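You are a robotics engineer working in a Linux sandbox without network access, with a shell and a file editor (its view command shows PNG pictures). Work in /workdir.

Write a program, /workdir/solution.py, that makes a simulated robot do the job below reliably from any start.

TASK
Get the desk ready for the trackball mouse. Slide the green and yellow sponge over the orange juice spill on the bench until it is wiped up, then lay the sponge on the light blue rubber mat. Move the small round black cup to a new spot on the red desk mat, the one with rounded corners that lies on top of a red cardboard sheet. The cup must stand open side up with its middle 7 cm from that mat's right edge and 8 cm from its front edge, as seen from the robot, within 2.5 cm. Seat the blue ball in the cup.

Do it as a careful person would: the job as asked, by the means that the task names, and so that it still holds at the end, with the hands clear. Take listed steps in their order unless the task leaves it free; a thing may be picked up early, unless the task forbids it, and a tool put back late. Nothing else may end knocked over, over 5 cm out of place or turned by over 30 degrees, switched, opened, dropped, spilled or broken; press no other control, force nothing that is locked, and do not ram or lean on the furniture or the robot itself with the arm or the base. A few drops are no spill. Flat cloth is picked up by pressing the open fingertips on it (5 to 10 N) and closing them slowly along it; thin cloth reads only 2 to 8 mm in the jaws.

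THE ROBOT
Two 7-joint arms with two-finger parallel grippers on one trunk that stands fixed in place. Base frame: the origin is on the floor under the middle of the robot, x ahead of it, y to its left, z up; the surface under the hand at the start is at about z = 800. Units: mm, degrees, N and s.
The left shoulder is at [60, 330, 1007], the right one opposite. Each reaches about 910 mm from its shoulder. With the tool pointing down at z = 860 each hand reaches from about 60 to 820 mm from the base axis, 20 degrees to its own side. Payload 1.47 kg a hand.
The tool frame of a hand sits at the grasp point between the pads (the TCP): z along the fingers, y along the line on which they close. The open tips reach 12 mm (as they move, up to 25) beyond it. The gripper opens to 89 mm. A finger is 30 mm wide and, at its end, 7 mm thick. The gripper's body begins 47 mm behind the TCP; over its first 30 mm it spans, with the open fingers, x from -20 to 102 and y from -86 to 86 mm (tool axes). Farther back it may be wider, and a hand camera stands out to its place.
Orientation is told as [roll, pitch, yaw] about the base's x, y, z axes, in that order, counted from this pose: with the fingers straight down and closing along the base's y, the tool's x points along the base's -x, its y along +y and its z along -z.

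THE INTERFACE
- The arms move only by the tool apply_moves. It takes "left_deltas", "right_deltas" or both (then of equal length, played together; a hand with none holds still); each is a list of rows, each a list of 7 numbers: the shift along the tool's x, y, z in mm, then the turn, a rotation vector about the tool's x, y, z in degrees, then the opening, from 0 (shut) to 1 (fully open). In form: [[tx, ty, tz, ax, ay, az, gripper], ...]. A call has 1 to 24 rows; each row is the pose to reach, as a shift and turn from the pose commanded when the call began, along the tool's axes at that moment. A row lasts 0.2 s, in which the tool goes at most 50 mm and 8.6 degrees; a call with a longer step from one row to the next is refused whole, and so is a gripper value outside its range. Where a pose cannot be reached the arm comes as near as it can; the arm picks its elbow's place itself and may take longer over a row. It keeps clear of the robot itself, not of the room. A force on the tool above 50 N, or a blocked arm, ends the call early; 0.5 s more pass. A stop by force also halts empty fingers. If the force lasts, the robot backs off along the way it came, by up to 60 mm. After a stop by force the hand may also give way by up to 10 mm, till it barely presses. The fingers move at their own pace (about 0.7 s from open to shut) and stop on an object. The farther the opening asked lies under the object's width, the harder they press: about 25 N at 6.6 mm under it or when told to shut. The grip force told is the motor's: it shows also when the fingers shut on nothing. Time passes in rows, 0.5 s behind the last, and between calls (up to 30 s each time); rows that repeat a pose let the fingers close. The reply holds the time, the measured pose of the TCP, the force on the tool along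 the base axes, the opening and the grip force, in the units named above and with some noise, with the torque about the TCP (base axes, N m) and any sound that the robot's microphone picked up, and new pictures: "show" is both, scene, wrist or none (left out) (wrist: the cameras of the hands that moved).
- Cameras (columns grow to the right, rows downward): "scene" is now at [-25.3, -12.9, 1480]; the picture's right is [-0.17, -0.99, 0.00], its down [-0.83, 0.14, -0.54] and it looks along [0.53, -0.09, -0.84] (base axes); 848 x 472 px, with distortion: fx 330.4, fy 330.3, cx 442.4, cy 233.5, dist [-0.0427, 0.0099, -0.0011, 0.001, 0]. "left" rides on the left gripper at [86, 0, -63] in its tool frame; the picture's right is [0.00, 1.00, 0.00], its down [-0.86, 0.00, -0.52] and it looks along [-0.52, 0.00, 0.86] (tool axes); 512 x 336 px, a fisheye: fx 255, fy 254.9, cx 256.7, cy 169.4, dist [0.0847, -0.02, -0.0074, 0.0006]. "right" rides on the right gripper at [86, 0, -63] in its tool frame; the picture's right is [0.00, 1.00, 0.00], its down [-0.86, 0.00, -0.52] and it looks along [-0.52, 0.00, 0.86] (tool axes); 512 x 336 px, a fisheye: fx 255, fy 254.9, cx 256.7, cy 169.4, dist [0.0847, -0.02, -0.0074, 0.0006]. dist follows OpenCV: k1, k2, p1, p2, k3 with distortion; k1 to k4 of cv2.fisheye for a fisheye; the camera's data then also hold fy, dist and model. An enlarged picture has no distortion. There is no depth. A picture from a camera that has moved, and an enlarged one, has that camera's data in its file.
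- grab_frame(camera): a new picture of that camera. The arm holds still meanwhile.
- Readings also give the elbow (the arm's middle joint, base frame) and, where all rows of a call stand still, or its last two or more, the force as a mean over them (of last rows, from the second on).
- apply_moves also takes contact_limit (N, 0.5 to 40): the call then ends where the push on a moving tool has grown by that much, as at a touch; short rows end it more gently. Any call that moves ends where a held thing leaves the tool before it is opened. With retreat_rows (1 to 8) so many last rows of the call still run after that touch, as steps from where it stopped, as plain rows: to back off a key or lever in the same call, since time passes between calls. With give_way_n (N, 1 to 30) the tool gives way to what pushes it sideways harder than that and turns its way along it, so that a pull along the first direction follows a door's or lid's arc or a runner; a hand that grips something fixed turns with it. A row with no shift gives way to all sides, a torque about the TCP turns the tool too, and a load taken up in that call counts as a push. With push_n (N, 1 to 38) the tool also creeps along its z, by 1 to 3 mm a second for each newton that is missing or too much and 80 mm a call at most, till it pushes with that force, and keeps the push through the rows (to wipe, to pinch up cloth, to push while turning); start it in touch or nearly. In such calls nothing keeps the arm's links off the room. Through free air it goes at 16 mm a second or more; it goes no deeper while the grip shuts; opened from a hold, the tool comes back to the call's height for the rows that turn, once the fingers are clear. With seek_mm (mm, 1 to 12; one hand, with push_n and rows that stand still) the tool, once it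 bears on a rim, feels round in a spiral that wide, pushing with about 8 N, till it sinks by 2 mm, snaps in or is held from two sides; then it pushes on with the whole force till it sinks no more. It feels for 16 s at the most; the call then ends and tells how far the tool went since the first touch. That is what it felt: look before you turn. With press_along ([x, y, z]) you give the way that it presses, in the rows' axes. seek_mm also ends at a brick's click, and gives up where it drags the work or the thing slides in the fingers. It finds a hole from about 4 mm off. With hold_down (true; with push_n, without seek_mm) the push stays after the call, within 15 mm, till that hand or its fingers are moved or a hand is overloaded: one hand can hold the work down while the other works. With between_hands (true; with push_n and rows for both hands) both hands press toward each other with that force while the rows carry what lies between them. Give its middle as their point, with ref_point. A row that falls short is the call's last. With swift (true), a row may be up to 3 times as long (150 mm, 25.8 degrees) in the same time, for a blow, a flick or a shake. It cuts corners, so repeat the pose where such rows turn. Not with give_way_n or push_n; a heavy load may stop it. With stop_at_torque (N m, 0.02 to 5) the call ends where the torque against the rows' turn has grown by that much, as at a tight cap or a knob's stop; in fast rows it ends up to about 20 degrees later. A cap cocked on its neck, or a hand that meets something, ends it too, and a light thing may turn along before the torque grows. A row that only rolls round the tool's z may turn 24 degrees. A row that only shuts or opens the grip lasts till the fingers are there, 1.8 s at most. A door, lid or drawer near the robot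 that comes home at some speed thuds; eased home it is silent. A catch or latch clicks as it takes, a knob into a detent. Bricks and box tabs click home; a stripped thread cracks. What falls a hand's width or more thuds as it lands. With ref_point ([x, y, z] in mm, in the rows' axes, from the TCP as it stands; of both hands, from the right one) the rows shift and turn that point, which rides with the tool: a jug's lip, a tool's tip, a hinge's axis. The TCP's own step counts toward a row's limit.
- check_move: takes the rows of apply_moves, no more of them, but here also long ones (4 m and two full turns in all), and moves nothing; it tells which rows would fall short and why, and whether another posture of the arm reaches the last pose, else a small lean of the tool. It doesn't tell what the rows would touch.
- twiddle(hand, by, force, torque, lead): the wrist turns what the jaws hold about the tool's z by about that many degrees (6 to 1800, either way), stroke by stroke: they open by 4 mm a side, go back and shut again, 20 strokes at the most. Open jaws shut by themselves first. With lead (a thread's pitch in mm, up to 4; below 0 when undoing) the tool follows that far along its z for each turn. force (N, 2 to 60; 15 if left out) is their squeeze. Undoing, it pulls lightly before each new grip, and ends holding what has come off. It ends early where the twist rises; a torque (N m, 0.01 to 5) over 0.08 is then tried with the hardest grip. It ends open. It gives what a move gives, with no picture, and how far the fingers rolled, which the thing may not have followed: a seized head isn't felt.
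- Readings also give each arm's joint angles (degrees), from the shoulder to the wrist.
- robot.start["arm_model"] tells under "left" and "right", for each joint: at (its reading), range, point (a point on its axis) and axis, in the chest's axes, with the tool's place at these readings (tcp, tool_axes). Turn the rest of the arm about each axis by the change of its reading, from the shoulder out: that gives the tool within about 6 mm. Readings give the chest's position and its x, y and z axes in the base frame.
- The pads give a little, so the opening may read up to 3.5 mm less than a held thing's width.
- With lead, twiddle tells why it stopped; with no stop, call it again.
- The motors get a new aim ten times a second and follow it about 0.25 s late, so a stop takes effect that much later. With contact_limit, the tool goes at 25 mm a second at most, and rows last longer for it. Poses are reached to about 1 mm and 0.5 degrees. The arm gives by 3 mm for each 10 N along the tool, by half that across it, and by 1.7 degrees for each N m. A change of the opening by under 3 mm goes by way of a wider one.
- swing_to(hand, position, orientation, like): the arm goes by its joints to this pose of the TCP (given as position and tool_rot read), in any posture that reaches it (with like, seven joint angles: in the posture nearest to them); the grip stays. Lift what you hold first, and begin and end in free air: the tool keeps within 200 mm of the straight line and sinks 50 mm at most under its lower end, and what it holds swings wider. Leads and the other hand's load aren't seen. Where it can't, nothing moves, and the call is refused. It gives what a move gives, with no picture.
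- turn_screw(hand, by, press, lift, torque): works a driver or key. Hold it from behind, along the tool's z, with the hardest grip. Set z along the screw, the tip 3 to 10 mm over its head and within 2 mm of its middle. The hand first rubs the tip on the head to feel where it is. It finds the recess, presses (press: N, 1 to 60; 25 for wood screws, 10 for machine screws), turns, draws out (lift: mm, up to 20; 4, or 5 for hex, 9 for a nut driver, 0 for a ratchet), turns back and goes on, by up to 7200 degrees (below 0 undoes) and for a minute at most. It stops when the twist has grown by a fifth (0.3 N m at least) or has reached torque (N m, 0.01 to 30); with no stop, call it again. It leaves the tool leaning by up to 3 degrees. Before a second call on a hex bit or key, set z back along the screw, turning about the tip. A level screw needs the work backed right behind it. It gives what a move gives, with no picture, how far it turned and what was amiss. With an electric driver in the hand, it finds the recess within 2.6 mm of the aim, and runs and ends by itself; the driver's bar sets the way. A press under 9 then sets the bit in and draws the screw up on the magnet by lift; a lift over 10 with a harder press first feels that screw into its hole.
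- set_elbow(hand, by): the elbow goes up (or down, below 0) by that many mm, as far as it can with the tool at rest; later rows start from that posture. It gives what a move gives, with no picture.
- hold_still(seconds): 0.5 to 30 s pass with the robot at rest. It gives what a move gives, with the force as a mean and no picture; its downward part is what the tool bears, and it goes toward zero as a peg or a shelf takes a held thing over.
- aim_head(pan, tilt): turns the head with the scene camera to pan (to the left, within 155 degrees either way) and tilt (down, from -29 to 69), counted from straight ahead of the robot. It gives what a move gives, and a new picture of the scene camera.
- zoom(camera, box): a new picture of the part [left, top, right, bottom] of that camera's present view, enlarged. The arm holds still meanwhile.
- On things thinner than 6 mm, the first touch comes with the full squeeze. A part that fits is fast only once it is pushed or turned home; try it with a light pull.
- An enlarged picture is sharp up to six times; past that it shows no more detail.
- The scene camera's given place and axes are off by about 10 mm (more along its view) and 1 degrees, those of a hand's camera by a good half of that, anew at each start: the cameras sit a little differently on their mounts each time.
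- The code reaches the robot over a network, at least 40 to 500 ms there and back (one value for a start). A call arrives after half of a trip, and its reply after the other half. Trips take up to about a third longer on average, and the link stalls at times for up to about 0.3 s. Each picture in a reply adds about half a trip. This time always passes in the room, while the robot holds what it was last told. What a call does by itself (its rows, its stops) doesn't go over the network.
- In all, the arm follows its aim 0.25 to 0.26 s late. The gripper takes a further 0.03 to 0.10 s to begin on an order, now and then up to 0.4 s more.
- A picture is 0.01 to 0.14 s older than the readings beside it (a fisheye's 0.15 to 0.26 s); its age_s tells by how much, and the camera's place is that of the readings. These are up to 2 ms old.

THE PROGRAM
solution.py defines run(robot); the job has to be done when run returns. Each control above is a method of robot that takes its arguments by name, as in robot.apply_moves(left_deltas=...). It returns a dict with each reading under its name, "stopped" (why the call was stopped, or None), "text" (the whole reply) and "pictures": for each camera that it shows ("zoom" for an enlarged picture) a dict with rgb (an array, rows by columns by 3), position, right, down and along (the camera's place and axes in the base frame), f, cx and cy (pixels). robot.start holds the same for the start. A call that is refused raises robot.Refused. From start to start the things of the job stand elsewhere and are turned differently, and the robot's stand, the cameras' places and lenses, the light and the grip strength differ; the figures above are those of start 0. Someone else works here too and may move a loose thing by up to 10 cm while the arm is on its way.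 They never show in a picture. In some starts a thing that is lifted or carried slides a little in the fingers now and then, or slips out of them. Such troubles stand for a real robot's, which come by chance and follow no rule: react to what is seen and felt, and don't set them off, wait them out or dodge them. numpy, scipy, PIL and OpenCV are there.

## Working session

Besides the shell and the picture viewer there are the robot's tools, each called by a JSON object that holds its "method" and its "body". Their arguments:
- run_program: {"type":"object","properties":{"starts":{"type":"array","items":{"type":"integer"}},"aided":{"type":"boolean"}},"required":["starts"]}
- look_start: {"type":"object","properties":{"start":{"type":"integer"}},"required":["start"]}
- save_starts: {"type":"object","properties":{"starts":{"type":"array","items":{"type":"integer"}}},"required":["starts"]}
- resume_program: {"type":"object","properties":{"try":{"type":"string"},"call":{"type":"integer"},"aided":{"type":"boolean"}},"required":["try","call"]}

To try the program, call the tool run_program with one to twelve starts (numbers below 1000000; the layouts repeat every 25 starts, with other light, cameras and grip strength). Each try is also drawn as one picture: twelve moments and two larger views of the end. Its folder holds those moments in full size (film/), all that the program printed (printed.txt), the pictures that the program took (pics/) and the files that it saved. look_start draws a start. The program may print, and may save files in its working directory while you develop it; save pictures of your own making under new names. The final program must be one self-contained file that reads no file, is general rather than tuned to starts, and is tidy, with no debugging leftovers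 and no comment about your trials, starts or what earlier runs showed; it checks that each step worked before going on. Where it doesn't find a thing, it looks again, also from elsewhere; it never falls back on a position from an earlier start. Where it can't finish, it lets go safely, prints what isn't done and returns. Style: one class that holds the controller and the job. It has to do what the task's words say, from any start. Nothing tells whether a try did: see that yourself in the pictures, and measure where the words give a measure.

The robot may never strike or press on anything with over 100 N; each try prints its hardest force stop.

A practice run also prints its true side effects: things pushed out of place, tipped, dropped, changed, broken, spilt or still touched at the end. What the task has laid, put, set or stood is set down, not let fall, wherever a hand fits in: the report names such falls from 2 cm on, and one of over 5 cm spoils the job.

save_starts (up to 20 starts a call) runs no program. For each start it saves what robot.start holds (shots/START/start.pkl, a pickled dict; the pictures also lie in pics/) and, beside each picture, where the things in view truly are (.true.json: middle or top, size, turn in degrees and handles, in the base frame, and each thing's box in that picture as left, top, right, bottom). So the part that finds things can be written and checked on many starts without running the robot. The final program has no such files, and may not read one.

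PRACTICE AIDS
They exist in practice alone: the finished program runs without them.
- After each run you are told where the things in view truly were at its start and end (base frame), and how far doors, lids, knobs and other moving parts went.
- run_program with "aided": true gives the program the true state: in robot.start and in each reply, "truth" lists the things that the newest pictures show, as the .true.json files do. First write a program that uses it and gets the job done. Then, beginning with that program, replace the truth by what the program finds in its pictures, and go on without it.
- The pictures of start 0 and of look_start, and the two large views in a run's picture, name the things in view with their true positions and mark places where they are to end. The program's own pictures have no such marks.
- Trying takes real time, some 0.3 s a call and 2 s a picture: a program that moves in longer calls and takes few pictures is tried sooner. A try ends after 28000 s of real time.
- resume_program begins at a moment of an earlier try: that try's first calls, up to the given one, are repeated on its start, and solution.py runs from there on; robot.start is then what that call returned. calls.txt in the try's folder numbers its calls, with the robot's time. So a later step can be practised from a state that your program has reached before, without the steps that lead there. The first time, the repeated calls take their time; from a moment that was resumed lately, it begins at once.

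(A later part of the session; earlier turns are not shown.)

View /workdir/tmp/m1.png

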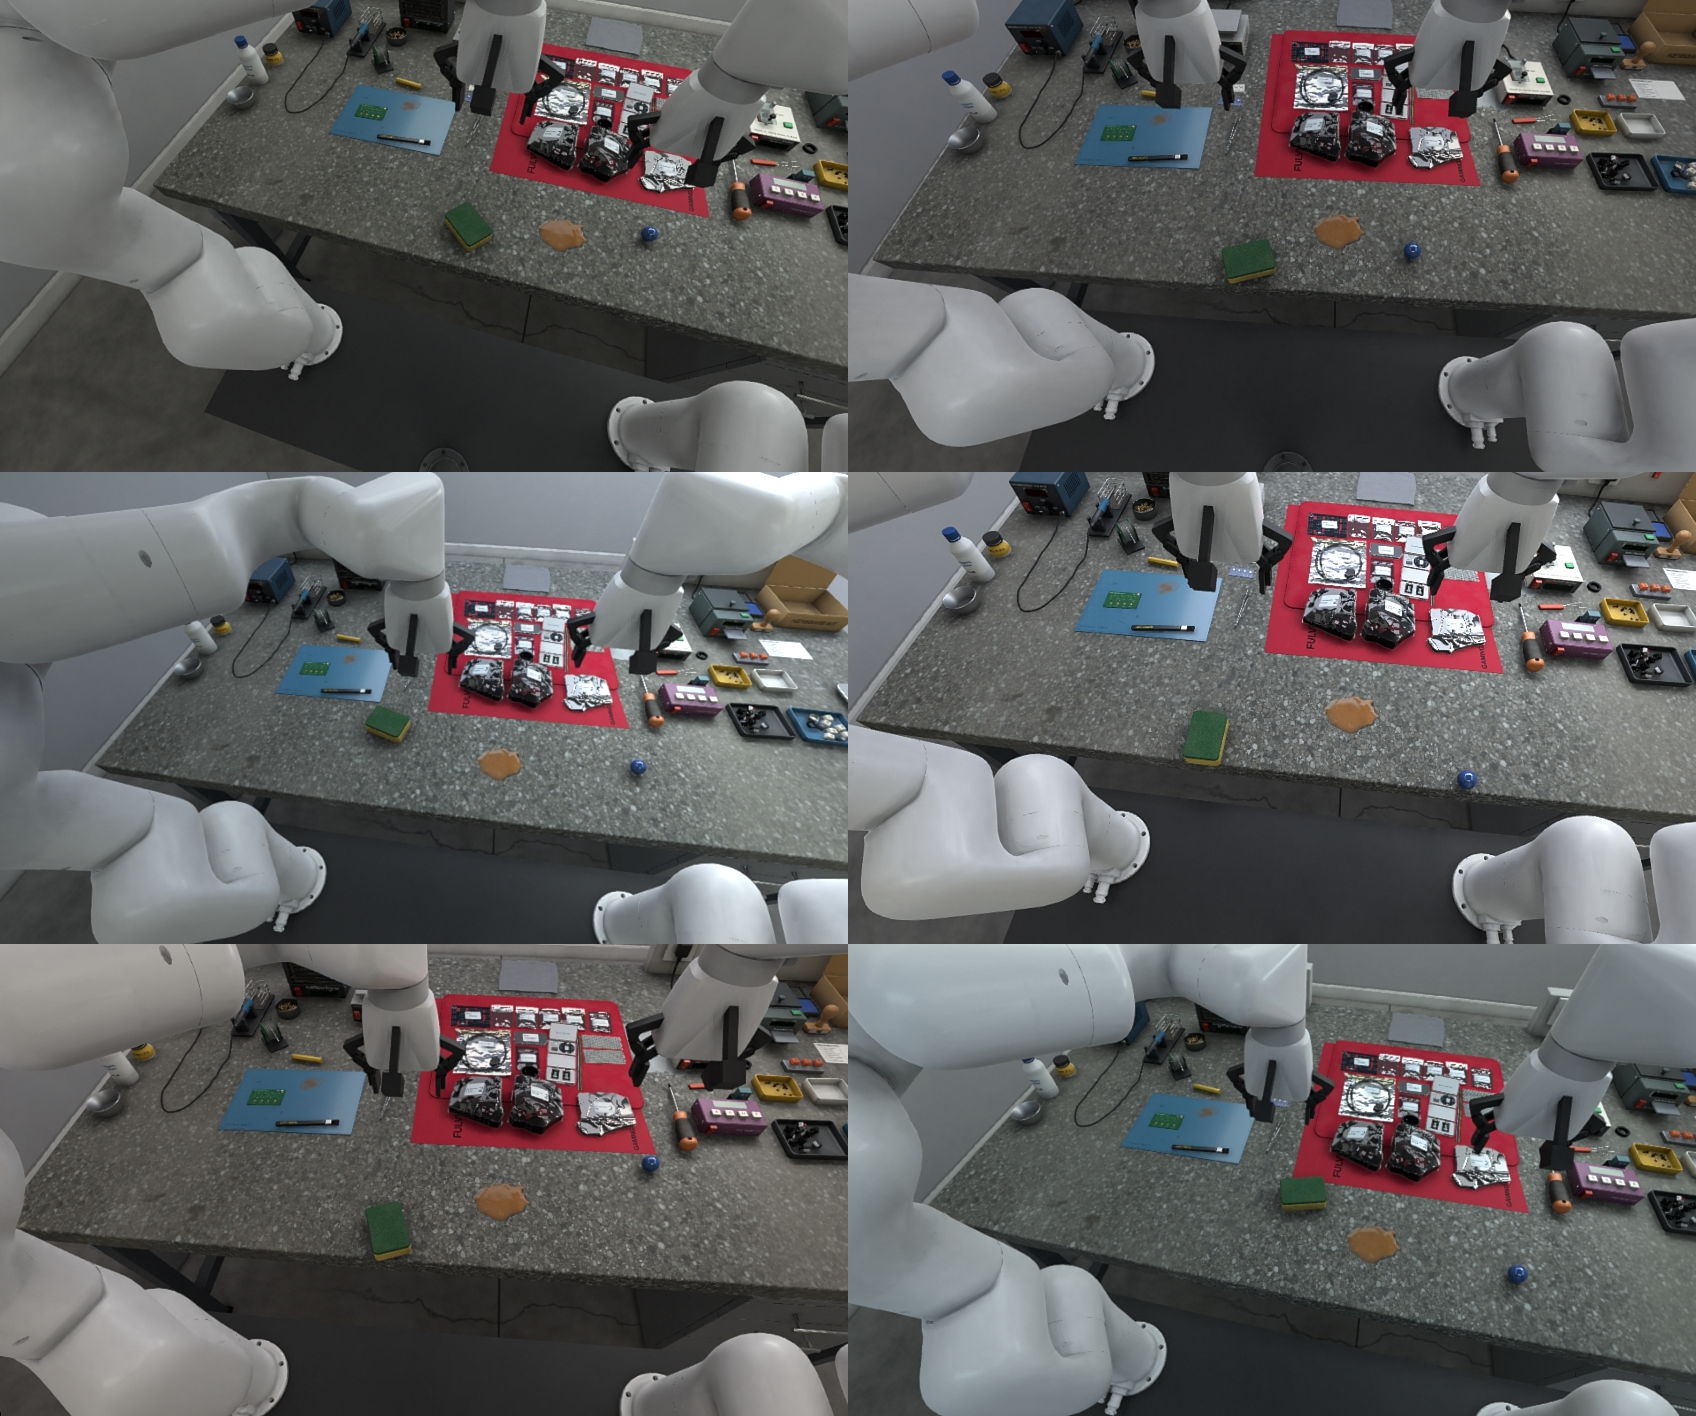

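View /workdir/tmp/m3.png

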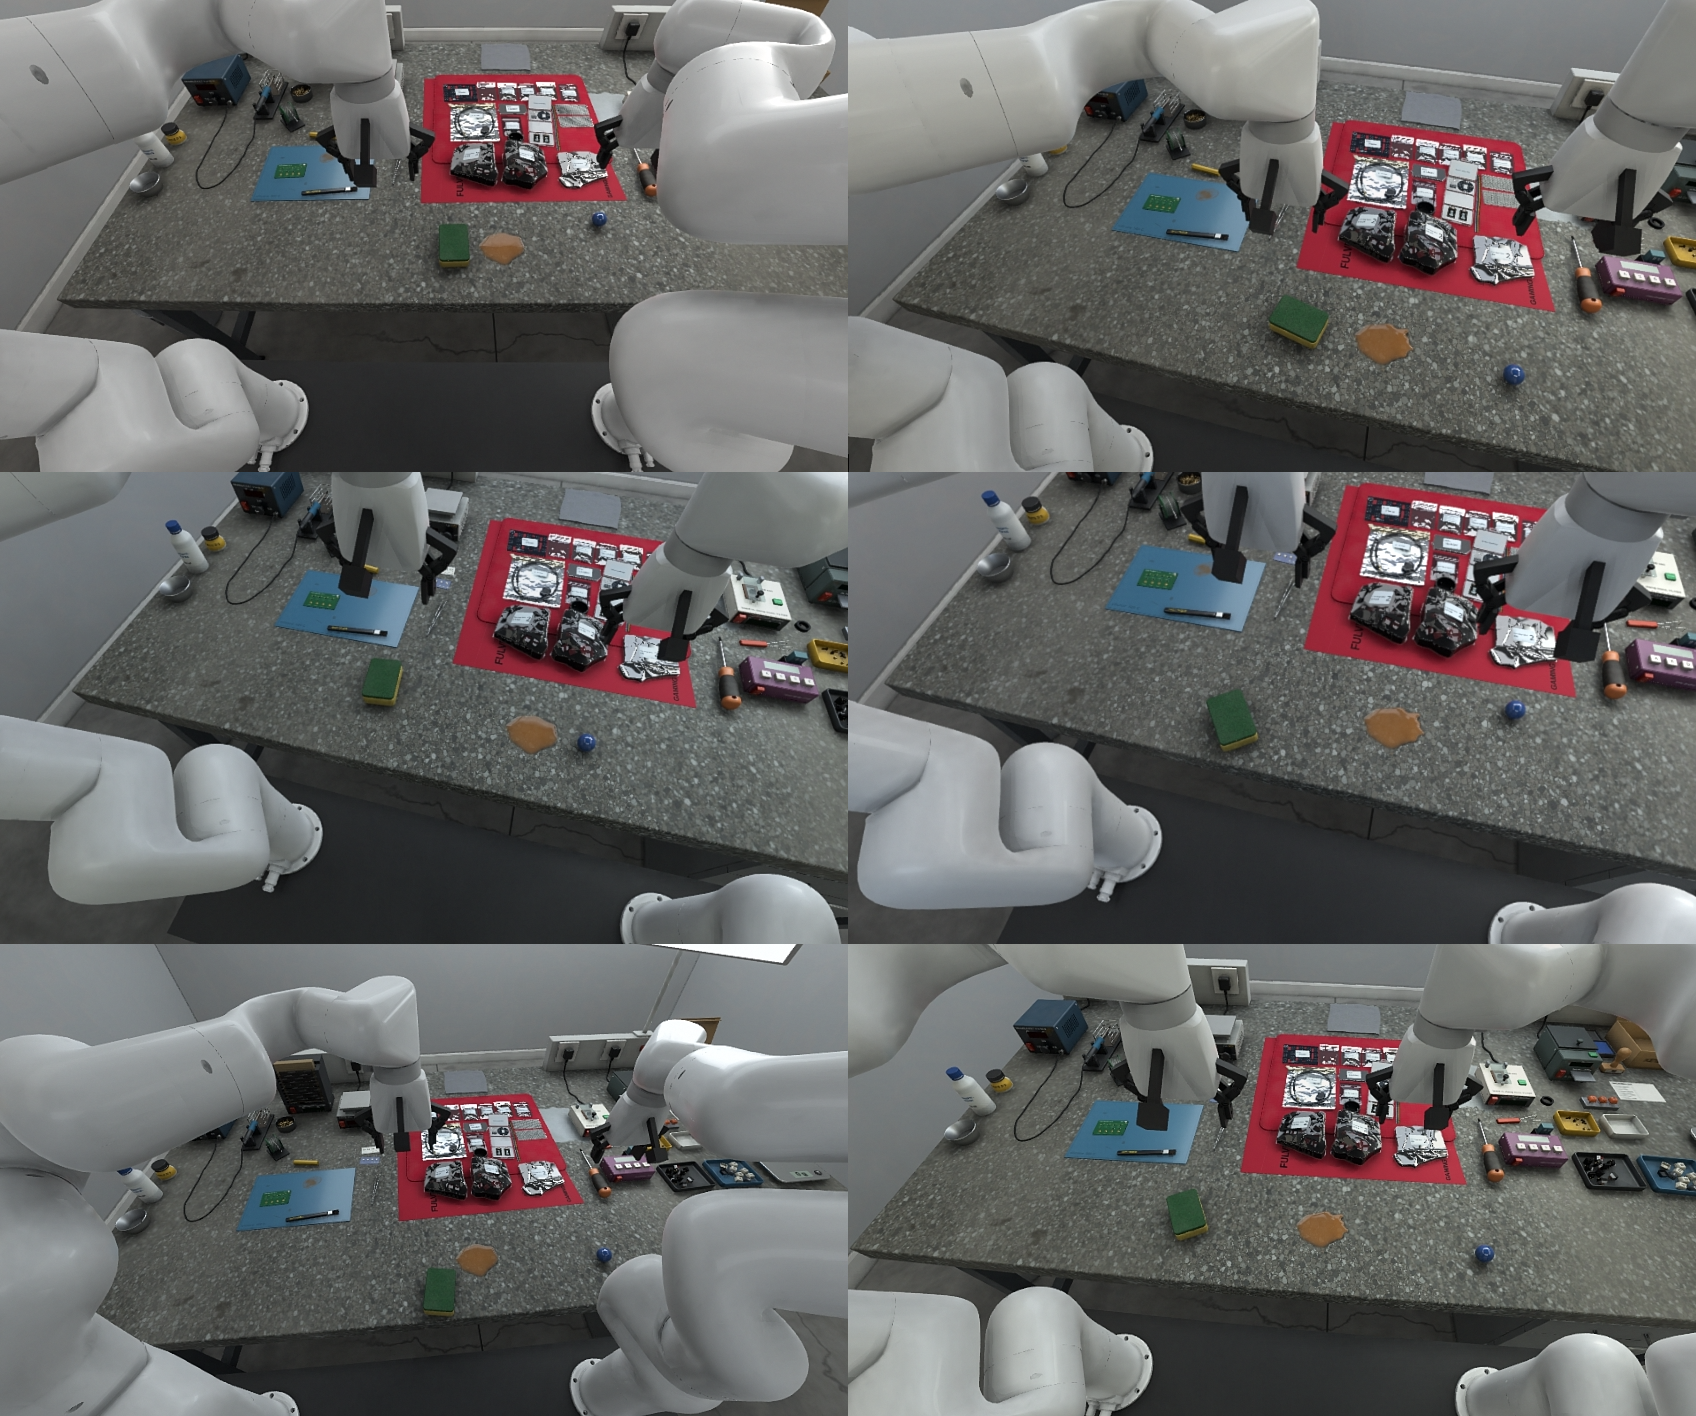

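```bash
cd /workdir; cat > lib0.py <<'E'
import numpy as np, cv2, pickle, json
from scipy.spatial.transform import Rotation as Rot
DOWN = np.diag([-1.0, 1.0, -1.0])
def rot_of(rpy): return Rot.from_euler('xyz', rpy, degrees=True).as_matrix() @ DOWN
class X:
    def __init__(s, robot):
        s.r = robot; s.st = robot.start; s.grip = {'left':1.0,'right':1.0}; s.n=0; s.log=[]
    def pose(s, h):
        return np.array(s.st[h+'_position'], float), rot_of(s.st[h+'_tool_rot'])
    def go(s, h, p, rpy=(0,0,0), grip=None, step=40, **kw):
        p0,R0 = s.pose(h); R1=rot_of(rpy)
        d = R0.T@(np.array(p,float)-p0); rv = Rot.from_matrix(R0.T@R1).as_rotvec(degrees=True)
        n = int(max(1,np.ceil(np.linalg.norm(d)/step), np.ceil(np.linalg.norm(rv)/8)))
        if grip is not None: s.grip[h]=grip
        k=min(n,24)
        rows=[[*map(float,d*(i+1)/n),*map(float,rv*(i+1)/n),s.grip[h]] for i in range(k)]
        s.st = s.r.apply_moves(**{h+'_deltas':rows}, **kw)
        if n>24 and not s.st['stopped']: return s.go(h,p,rpy,grip,step,**kw)
        print(h,'->',p,rpy,'at',s.st[h+'_position'],s.st[h+'_tool_rot'],'F',s.st[h+'_wrist_force'],'w',s.st[h+'_grip_width'],s.st[h+'_grasp_force'],s.st['stopped'],'t',s.st['time_s'],'el',s.st[h+'_elbow'])
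        return s.st
    def pic(s, cam, name, box=None):
        r = s.r.grab_frame(camera=cam) if box is None else s.r.zoom(camera=cam, box=box)
        p = r['pictures'][cam if box is None else 'zoom']
        s.log.append((name,p,{k:v for k,v in s.st.items() if k!='pictures'}))
        cv2.imwrite(f'x_{name}.png', p['rgb'][:,:,::-1])
        pickle.dump(s.log,open('log.pkl','wb'))
        return r
E
cat lib0.py > solution.py; cat >> solution.py <<'E'
def run(robot):
    x=X(robot)
    x.go('left',[430,300,1050])
    r=x.pic('left','l_blue'); print({k:v for k,v in r.items() if k!='pictures'})
    x.go('right',[700,-370,1000]); print(x.st['text'])
    x.pic('right','r_goal1')
    r=x.pic('right','r_goal1z',[128,40,384,208]); print({k:(v if k!='rgb' else v.shape) for k,v in r['pictures']['zoom'].items()})
    x.go('right',[700,-370,920])
    x.pic('right','r_goal2')
    x.pic('right','r_goal2z',[100,20,420,230])
    x.go('right',[700,-186,1000])
    x.pic('right','r_cup1')
    x.pic('right','r_cup1z',[128,40,384,208])
    x.go('right',[700,-186,910],grip=0.68)
    x.pic('right','r_cup2')
    x.pic('right','r_cup2z',[128,80,384,248])
    x.go('right',[700,-186,1000],grip=1)
    x.go('right',[450,-450,1000])
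    x.pic('scene','s1')
    x.pic('scene','s1z',[350,60,600,220])
    x.pic('scene','s2z',[190,140,350,250])
    x.pic('scene','s3z',[340,190,520,300])
    # finger tip reach against the opening
    x.go('right',[380,-330,850])
    for g in [1.0,0.8,0.65,0.5,0.38,0.0]:
        x.go('right',[380,-330,835],grip=g)
        x.st=robot.apply_moves(right_deltas=[[0,0,0,0,0,0,g]]*3)
        x.pic('right',f'r_f{int(g*100)}')
        x.go('right',[380,-330,805],step=3,contact_limit=3)
        print(x.st['text'])
    x.go('right',[380,-330,950],grip=1)
E
```

```text
(no output)
```

{"method": "run_program", "body": {"starts": [0], "aided": true}}

```text
start 0: the program ran to its end; ended at 52 s after 46 calls; force stops 0; side effects: sponge was laid on the spill, not wiped over it; picture: runs/003_start0/film.png
truly, at the start (base frame, mm): sponge middle [429.0, 78.0, 816.0]; silicone mat middle [590.0, 350.0, 801.0], turned -89.0 degrees; trackball cup middle [694.0, -186.0, 816.0], turned -90.0 degrees; red desk mat top [825.0, -200.0, 805.0], turned -90.0 degrees; trackball middle [272.0, -186.0, 817.0], turned -116.0 degrees; wrapped base plate middle [590.0, -348.0, 809.0], turned -90.0 degrees; wrapped right keyboard case middle [588.0, -196.0, 828.0], turned -90.0 degrees; cross screwdriver middle [600.0, -510.0, 815.0], turned -2.0 degrees; cable middle [679.0, -305.0, 805.0], turned to 0.0 degrees (shut -55.0, open 55.0); test key a middle [576.0, -568.0, 844.0], slid to -0.0 (shut 0.0, open 4.0); key tester switch middle [550.0, -562.0, 821.0], turned to -12.0 degrees (shut -12.0, open 12.0); cable middle [708.0, -307.0, 805.0], turned to 0.0 degrees (shut -55.0, open 55.0); controller board middle [705.0, -274.0, 813.0], turned -97.0 degrees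; controller box middle [703.0, -261.0, 810.0], turned -96.0 degrees; test key s middle [576.0, -596.0, 844.0], slid to -0.0 (shut 0.0, open 4.0); controller board middle [709.0, -248.0, 813.0], turned -99.0 degrees
truly, at the end (base frame, mm): sponge middle [429.0, 78.0, 816.0]; silicone mat middle [590.0, 350.0, 801.0], turned -89.0 degrees; trackball cup middle [694.0, -186.0, 816.0], turned -90.0 degrees; red desk mat top [825.0, -200.0, 805.0], turned -90.0 degrees; trackball middle [272.0, -186.0, 817.0], turned -116.0 degrees; trackball cup top [694.0, -186.0, 808.0], turned -90.0 degrees; board brush middle [515.0, 300.0, 807.0], turned -84.0 degrees; wrapped base plate middle [590.0, -348.0, 809.0], turned -90.0 degrees; wrapped right keyboard case middle [588.0, -196.0, 828.0], turned -90.0 degrees; cross screwdriver middle [600.0, -510.0, 815.0], turned -2.0 degrees; key tester switch middle [550.0, -562.0, 821.0], turned to -12.0 degrees (shut -12.0, open 12.0); green row board middle [590.0, 420.0, 805.0], turned -87.0 degrees; test key a middle [576.0, -568.0, 844.0], slid to -0.0 (shut 0.0, open 4.0); cable middle [679.0, -305.0, 805.0], turned to 0.0 degrees (shut -55.0, open 55.0); pair of tweezers middle [600.0, 138.0, 804.0], turned -6.0 degrees; leg middle [592.0, 133.0, 804.0], turned to -0.0 degrees (shut 0.0, open 4.0)
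truly, parts that move: cable turns from -55 (shut) to 55 (open) degrees: 0 at the start, 0 to 0 on the way, 0 at the end; test key a slides from 0 (shut) to 4 (open) mm: -0 at the start, -0 to -0 on the way, -0 at the end; key tester switch turns from -12 (shut) to 12 (open) degrees: -12 at the start, -12 to -12 on the way, -12 at the end; cable turns from -55 (shut) to 55 (open) degrees: 0 at the start, 0 to 0 on the way, 0 at the end; test key s slides from 0 (shut) to 4 (open) mm: -0 at the start, -0 to -0 on the way, -0 at the end; cable turns from -55 (shut) to 55 (open) degrees: 0 at the start, 0 to 0 on the way, 0 at the end; cable turns from -55 (shut) to 55 (open) degrees: -0 at the start, -0 to -0 on the way, -0 at the end; cable turns from -55 (shut) to 55 (open) degrees: 0 at the start, 0 to 0 on the way, 0 at the end
[45.5, -142.5, 1239.2]
time_s: 45.1
left_position: [430.7, 299.3, 1047.5]
left_tool_rot: [0.0, 0.0, 0.0]
left_wrist_force: [0.1, 0.3, -1.0]
left_torque: [0.0, -0.01, 0.01]
left_grip_width: 89.0
left_grasp_force: 0.2
left_joint angles: [28.8, -22.4, -20.0, 124.3, -7.7, 77.0, -168.1]
left_elbow: [11.2, 380.0, 1296.3]
right_position: [380.4, -330.5, 824.8]
right_tool_rot: [0.0, 0.0, 0.1]
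right_wrist_force: [-0.5, -0.3, 0.5]
right_torque: [-0.01, 0.01, 0.01]
right_grip_width: 33.9
right_grasp_force: 0.2
right_joint angles: [-69.9, -40.9, 73.6, 154.1, 51.7, 53.1, 141.6]
right_elbow: [45.5, -142.5, 1239.2]
right joints allow a turn about the tool's z of: [40.0, -350.0]
chest position: [-0.0, 0.0, 1007.2]
chest axes: [[1.0, 0.0, 0.0], [0.0, 1.0, 0.0], [0.0, 0.0, 1.0]]
head pan, tilt: [-9.6, 57.3]
stopped in row 6 (right hand): the force on the tool changed by as much as was asked; the commanded pose now lies on the row's line, as far along as the tool got
right -> [380, -330, 835] (0, 0, 0) at [379.4, -329.5, 835.3] [0.0, 0.0, 0.0] F [-0.2, -0.2, 0.4] w 0.0 20.0 None t 46.5 el [38.7, -140.2, 1237.9]
right -> [380, -330, 805] (0, 0, 0) at [379.5, -330.1, 824.4] [0.0, 0.0, 0.0] F [-0.3, 0.1, 1.8] w 0.0 20.5 stopped in row 5 (right hand): the force on the tool changed by as much as was asked; the commanded pose now lies on the row's line, as far along as the tool got t 50.1 el [44.7, -144.8, 1239.0]
time_s: 50.1
left_position: [430.7, 299.3, 1047.5]
left_tool_rot: [0.0, 0.0, 0.0]
left_wrist_force: [-0.1, 0.0, 0.3]
left_torque: [0.02, -0.02, -0.01]
left_grip_width: 89.0
left_grasp_force: 0.0
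left_joint angles: [28.8, -22.4, -20.0, 124.3, -7.7, 77.0, -168.1]
left_elbow: [11.2, 380.0, 1296.3]
right_position: [379.5, -330.1, 824.4]
right_tool_rot: [0.0, 0.0, 0.0]
right_wrist_force: [-0.3, 0.1, 1.8]
right_torque: [0.01, 0.05, -0.01]
right_grip_width: 0.0
right_grasp_force: 20.5
right_joint angles: [-69.6, -40.7, 73.4, 154.3, 51.6, 53.0, 141.8]
right_elbow: [44.7, -144.8, 1239.0]
right joints allow a turn about the tool's z of: [40.0, -350.0]
chest position: [-0.0, 0.0, 1007.2]
chest axes: [[1.0, 0.0, 0.0], [0.0, 1.0, 0.0], [0.0, 0.0, 1.0]]
head pan, tilt: [-9.6, 57.3]
stopped in row 5 (right hand): the force on the tool changed by as much as was asked; the commanded pose now lies on the row's line, as far along as the tool got
right -> [380, -330, 950] (0, 0, 0) at [379.6, -330.6, 949.4] [0.0, 0.0, 0.0] F [-0.4, -0.7, 1.0] w 88.3 0.0 None t 51.7 el [5.3, -129.2, 1217.8]
```

```bash
cd /workdir; ls runs/003_start0 runs/003_start0/pics | head -60; grep -E '^(left|right) ->' runs/003_start0/printed.txt | cut -c1-150; head -1 runs/003_start0/printed.txt | cut -c1-100;  sed -n 2p runs/003_start0/printed.txt | cut -c1-300; grep "^{'position" runs/003_start0/printed.txt; cat runs/003_start0/calls.txt | head -12 | cut -c1-200
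```

```text
runs/003_start0:
calls.txt
film
film.png
log.pkl
pics
printed.txt
solution.py
x_l_blue.png
x_r_cup1.png
x_r_cup1z.png
x_r_cup2.png
x_r_cup2z.png
x_r_f0.png
x_r_f100.png
x_r_f38.png
x_r_f50.png
x_r_f65.png
x_r_f80.png
x_r_goal1.png
x_r_goal1z.png
x_r_goal2.png
x_r_goal2z.png
x_s1.png
x_s1z.png
x_s2z.png
x_s3z.png

runs/003_start0/pics:
000_left.json
000_left.png
000_right.json
000_right.png
000_scene.json
000_scene.png
002_left.json
002_left.png
004_right.json
004_right.png
005_zoom.json
005_zoom.png
008_right.json
008_right.png
009_zoom.json
009_zoom.png
011_right.json
011_right.png
012_zoom.json
012_zoom.png
014_right.json
014_right.png
015_zoom.json
015_zoom.png
019_scene.json
019_scene.png
020_zoom.json
020_zoom.png
021_zoom.json
021_zoom.png
022_zoom.json
left -> [430, 300, 1050] (0, 0, 0) at [431.0, 299.0, 1047.6] [-0.2, 0.0, -0.1] F [0.2, -0.4, -0.1] w 89.0 0.2 None t 1.9 el [11.2, 380.0, 1296.3]
right -> [700, -370, 1000] (0, 0, 0) at [699.7, -370.8, 999.0] [0.0, 0.1, 0.0] F [-1.0, -0.2, -0.6] w 88.5 0.0 None t 4.1 el [295.2, -265.1, 1179.1]
right -> [700, -370, 920] (0, 0, 0) at [700.5, -368.5, 923.3] [0.1, 0.0, 0.0] F [-0.8, -1.0, 0.7] w 88.5 0.0 None t 6.0 el [293.9, -244.1, 1170.7]
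right -> [700, -186, 1000] (0, 0, 0) at [701.1, -188.1, 999.7] [-0.2, -0.2, -0.1] F [0.7, 0.5, -0.4] w 88.5 0.1 None t 8.5 el [283.0, -210.6, 1160.5]
right -> [700, -186, 910] (0, 0, 0) at [699.5, -184.4, 908.0] [0.0, 0.0, -0.1] F [0.0, -0.1, 0.3] w 60.8 0.0 None t 10.8 el [271.5, -172.7, 1146.9]
right -> [700, -186, 1000] (0, 0, 0) at [699.8, -186.7, 1000.2] [0.0, 0.0, 0.0] F [-0.7, -1.3, -0.3] w 88.9 0.1 None t 12.9 el [286.8, -207.8, 1157.1]
right -> [450, -450, 1000] (0, 0, 0) at [449.0, -448.1, 999.7] [0.1, -0.2, 0.1] F [-0.3, 0.8, 0.3] w 88.9 0.0 None t 15.6 el [101.4, -196.2, 1271.5]
right -> [380, -330, 850] (0, 0, 0) at [380.9, -332.8, 852.1] [-0.1, 0.2, 0.0] F [0.0, -1.2, -0.1] w 88.9 0.1 None t 19.2 el [29.2, -135.1, 1228.5]
right -> [380, -330, 835] (0, 0, 0) at [380.4, -328.8, 835.2] [0.0, 0.3, 0.1] F [-0.7, 0.0, -0.1] w 88.9 0.1 None t 20.2 el [41.8, -134.8, 1229.9]
right -> [380, -330, 805] (0, 0, 0) at [379.9, -330.5, 812.1] [0.0, 0.2, 0.1] F [-0.6, -0.3, 0.4] w 88.9 0.1 stopped in row 9 (right hand): the force 
right -> [380, -330, 835] (0, 0, 0) at [380.3, -329.0, 834.5] [0.0, -0.2, 0.1] F [0.7, -0.5, 0.3] w 70.7 0.0 None t 26.0 el [34.5, -136.8, 1232.7]
right -> [380, -330, 805] (0, 0, 0) at [378.8, -329.8, 818.5] [0.0, -0.2, 0.1] F [-0.5, 0.5, 0.2] w 70.7 0.2 stopped in row 7 (right hand): the force 
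right -> [380, -330, 835] (0, 0, 0) at [380.2, -330.1, 835.1] [0.0, -0.2, -0.4] F [0.8, -0.4, -0.1] w 58.0 0.0 None t 31.4 el [38.5, -136.9, 1233.9]
right -> [380, -330, 805] (0, 0, 0) at [380.5, -329.9, 821.6] [0.0, 0.4, 0.1] F [0.2, -0.8, 2.0] w 58.0 0.5 stopped in row 7 (right hand): the force o
right -> [380, -330, 835] (0, 0, 0) at [378.9, -330.3, 834.6] [-0.1, -0.3, 0.1] F [0.1, -0.3, 0.0] w 44.1 0.0 None t 36.4 el [37.2, -137.6, 1230.6]
right -> [380, -330, 805] (0, 0, 0) at [379.2, -329.5, 823.6] [0.0, -0.1, 0.1] F [-0.4, 0.1, 1.1] w 44.1 0.0 stopped in row 5 (right hand): the force 
right -> [380, -330, 835] (0, 0, 0) at [380.3, -330.1, 836.2] [-0.1, -0.1, 0.1] F [0.1, -0.2, -0.4] w 33.9 0.0 None t 41.4 el [40.3, -136.9, 1233.7]
right -> [380, -330, 805] (0, 0, 0) at [380.4, -330.5, 824.8] [0.0, 0.0, 0.1] F [-0.5, -0.3, 0.5] w 33.9 0.2 stopped in row 6 (right hand): the force 
right -> [380, -330, 835] (0, 0, 0) at [379.4, -329.5, 835.3] [0.0, 0.0, 0.0] F [-0.2, -0.2, 0.4] w 0.0 20.0 None t 46.5 el [38.7, -140.2, 1237.9]
right -> [380, -330, 805] (0, 0, 0) at [379.5, -330.1, 824.4] [0.0, 0.0, 0.0] F [-0.3, 0.1, 1.8] w 0.0 20.5 stopped in row 5 (right hand): the force o
right -> [380, -330, 950] (0, 0, 0) at [379.6, -330.6, 949.4] [0.0, 0.0, 0.0] F [-0.4, -0.7, 1.0] w 88.3 0.0 None t 51.7 el [5.3, -129.2, 1217.8]
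left -> [430, 300, 1050] (0, 0, 0) at [431.0, 299.0, 1047.6] [-0.2, 0.0, -0.1] F [0.2, -0.4, -0.1] w
{'stopped': None, 'text': 'taken', 'taken': '', 'truth': [{'name': 'sponge', 'centre': [429.0, 78.0, 816.0], 'corners': [[476.0, 104.0, 803.0], [387.0, 112.0, 803.0], [382.0, 52.0, 803.0], [471.0, 44.0, 817.0]], 'top_z': 832.0}, {'name': 'silicone mat', 'centre': [590.0, 350.0, 801.0], 'size': [300.
{'position': array([ 613.2, -371.1, 1061.7]), 'right': array([2.e-04, 1.e+00, 8.e-04]), 'down': array([ 8.559e-01, -6.000e-04,  5.172e-01]), 'along': array([ 5.172e-01,  6.000e-04, -8.559e-01]), 'f': 441.5, 'cx': 257.4, 'cy': 349.3, 'age_s': 0.206, 'rgb': (512, 512, 3)}
1 1.9 s apply_moves
2 2.1 s grab_frame
3 4.1 s apply_moves
4 4.4 s grab_frame
5 4.7 s zoom
6 6.0 s apply_moves
7 6.3 s grab_frame
8 6.7 s zoom
9 8.5 s apply_moves
10 8.8 s grab_frame
11 9.3 s zoom
12 10.8 s apply_moves
```

```bash
cd /workdir; cat > mont.py <<'E'
import sys
from PIL import Image
def mont(files,out,cols=3,scale=1.0):
    ims=[Image.open(f).convert('RGB') for f in files]
    ims=[i.resize((int(i.width*scale),int(i.height*scale)),Image.LANCZOS) for i in ims]
    w=max(i.width for i in ims); rows=[ims[k:k+cols] for k in range(0,len(ims),cols)]
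    H=sum(max(i.height for i in r) for r in rows)
    W=Image.new('RGB',(w*cols,H)); y=0
    for r in rows:
        for k,i in enumerate(r): W.paste(i,(k*w,y))
        y+=max(i.height for i in r)
    W.save(out)
if __name__=='__main__':
    mont(sys.argv[4:],sys.argv[1],int(sys.argv[2]),float(sys.argv[3]))
E
cd runs/003_start0; python3 ../../mont.py ../../tmp/a.png 2 1.5 x_r_goal1.png x_r_goal2.png x_r_cup1.png x_r_cup2.png; python3 ../../mont.py ../../tmp/b.png 2 1.4 x_r_goal1z.png x_r_goal2z.png x_r_cup1z.png x_r_cup2z.png; python3 -c "
from PIL import Image;import glob
for f in sorted(glob.glob('x_*z.png')): print(f,Image.open(f).size)"
```

```text
x_r_cup1z.png (512, 512)
x_r_cup2z.png (512, 512)
x_r_goal1z.png (512, 512)
x_r_goal2z.png (512, 512)
x_s1z.png (848, 475)
x_s2z.png (848, 475)
x_s3z.png (848, 475)
```

View /workdir/tmp/a.png

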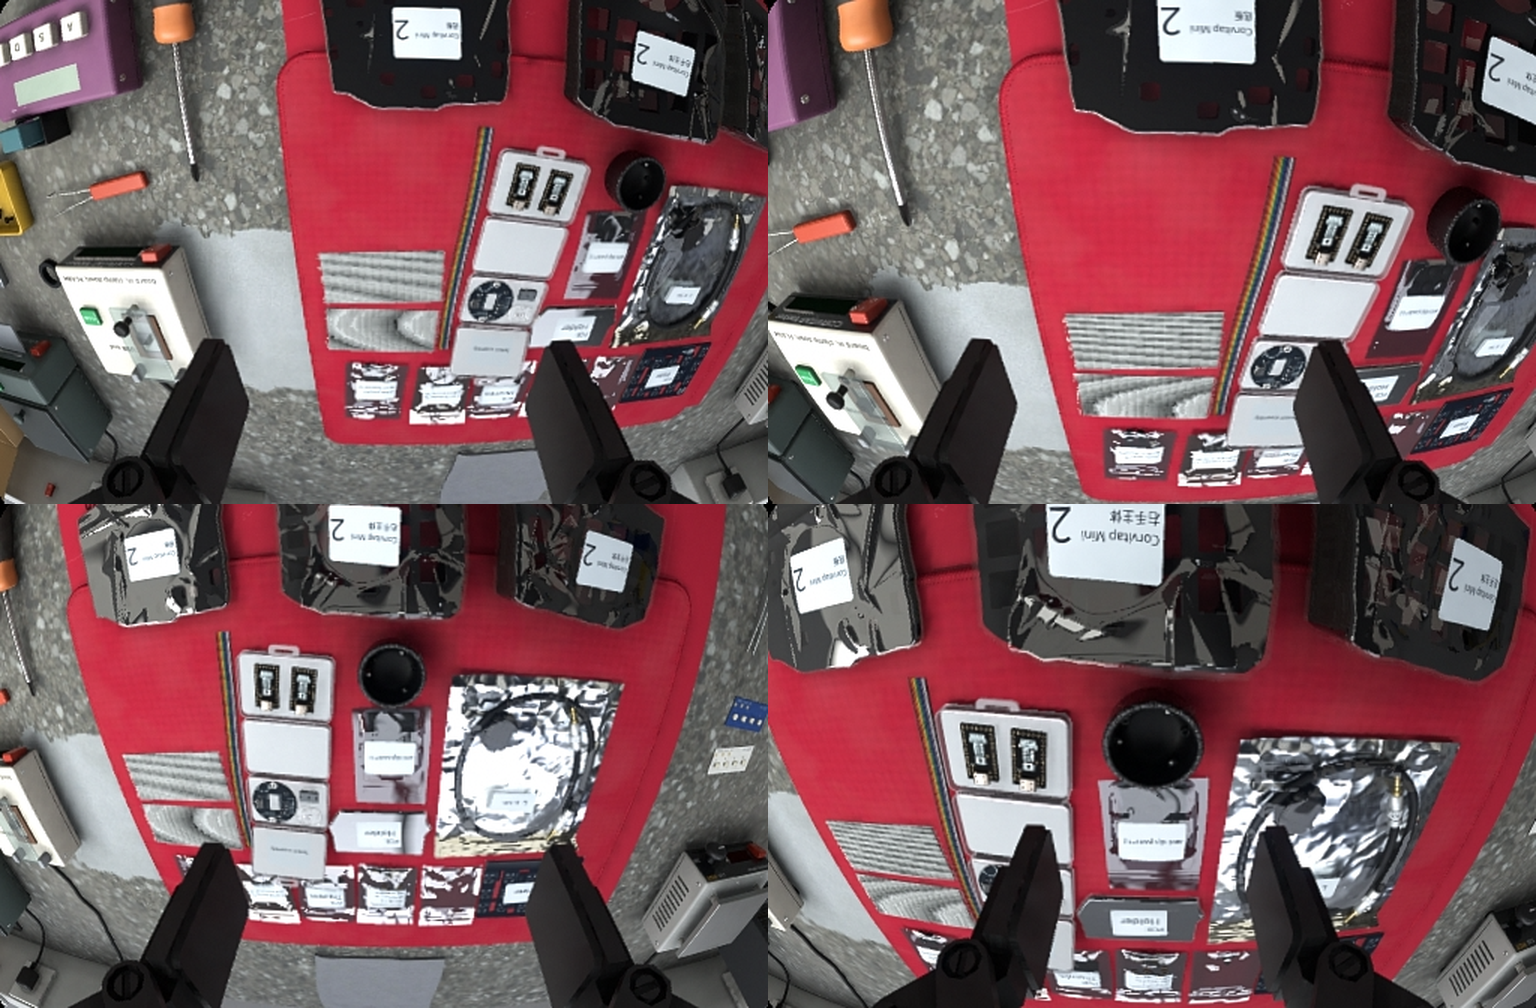

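View /workdir/tmp/b.png

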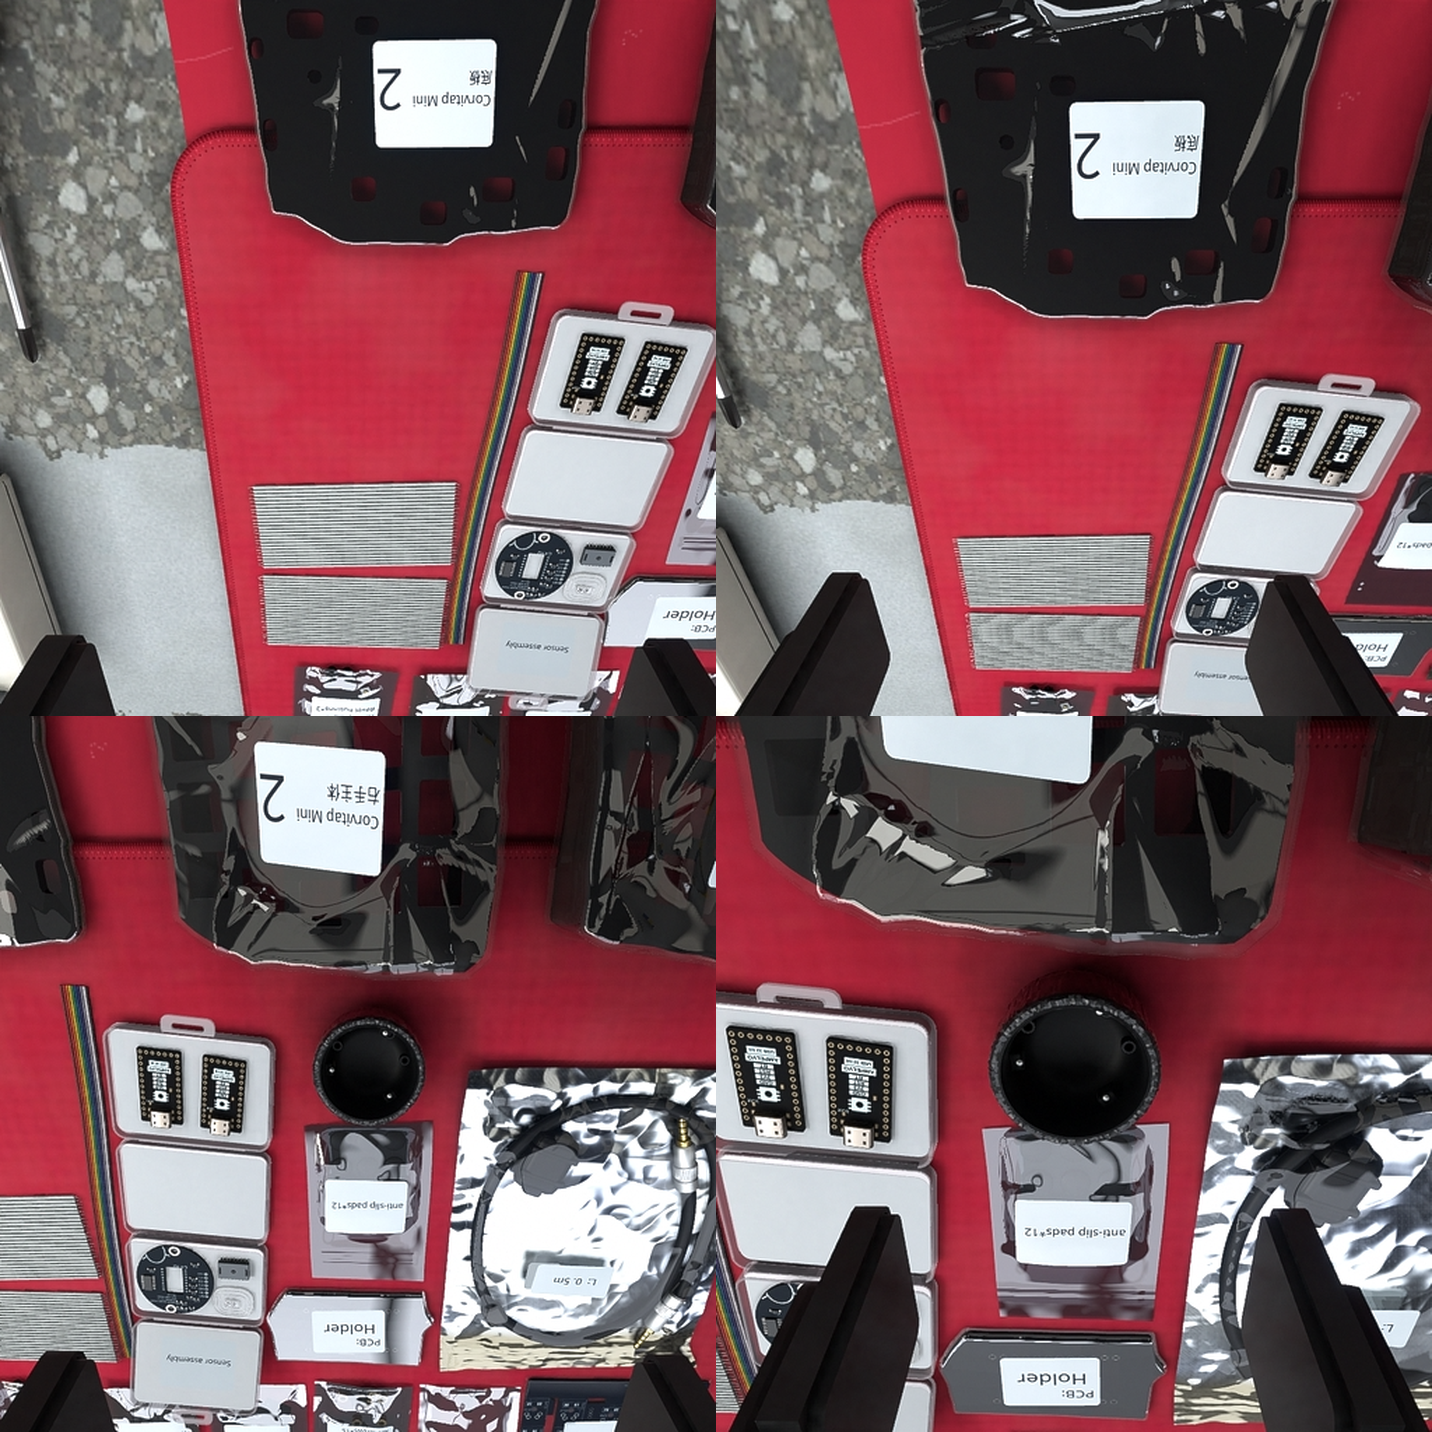

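```bash
cd /workdir; cat > geo.py <<'E'
import numpy as np, cv2, pickle, json
def project(p, P):
    P=np.asarray(P,float); d=P-np.asarray(p['position'])
    x=d@np.asarray(p['right']); y=d@np.asarray(p['down']); z=d@np.asarray(p['along'])
    zz=np.maximum(z,1e-6); a=x/zz; b=y/zz
    m=p.get('model'); k=p.get('dist')
    if m=='fisheye':
        r=np.hypot(x,y)+1e-9; t=np.arctan2(r,z); td=t*(1+k[0]*t**2+k[1]*t**4+k[2]*t**6+k[3]*t**8)
        a=x/r*td; b=y/r*td
    elif m=='radial':
        r2=a*a+b*b; g=1+k[0]*r2+k[1]*r2**2+k[4]*r2**3
        a,b=a*g+2*k[2]*a*b+k[3]*(r2+2*a*a), b*g+k[2]*(r2+2*b*b)+2*k[3]*a*b
    return np.stack([p['cx']+p['f']*a, p['cy']+p.get('fy',p['f'])*b],-1)
def ortho(p,x0,x1,y0,y1,z,res=0.5):
    xs=np.arange(x1,x0,-res); ys=np.arange(y1,y0,-res)
    Xg,Yg=np.meshgrid(xs,ys,indexing='ij')
    uv=project(p,np.stack([Xg,Yg,np.full_like(Xg,z)],-1)).astype(np.float32)
    return cv2.remap(p['rgb'],uv[...,0],uv[...,1],cv2.INTER_LINEAR)
def grid(im,x0,x1,y0,y1,res,step=50):
    im=im.copy()
    for x in range(int(np.ceil(x0/step)*step),int(x1),step):
        r=int((x1-x)/res); cv2.line(im,(0,r),(12,r),(255,255,0),1); cv2.putText(im,str(x),(14,r+4),0,0.4,(255,255,0),1)
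        for y in range(int(np.ceil(y0/step)*step),int(y1),step):
            cv2.circle(im,(int((y1-y)/res),r),1,(0,255,255),-1)
    for y in range(int(np.ceil(y0/step)*step),int(y1),step):
        c=int((y1-y)/res); cv2.putText(im,str(y),(c-14,12),0,0.4,(255,255,0),1)
    return im
def save(f,im): cv2.imwrite(f,im[:,:,::-1] if im.ndim==3 else im)
E
python3 - <<'E'
from geo import *
L={n:p for n,p,s in pickle.load(open('runs/003_start0/log.pkl','rb'))}
b=(560,860,-480,-100)
a=[grid(ortho(L[n],*b,805,0.5),*b,0.5) for n in ['r_goal1','r_goal1z','r_cup1','s1z']]
save('tmp/a.png',np.vstack([np.hstack(a[:2]),np.hstack(a[2:])]))
E
cd runs/003_start0; python3 ../../mont.py ../../tmp/b.png 2 1 x_s1.png x_s1z.png x_s2z.png x_s3z.png
```

```text
(no output)
```

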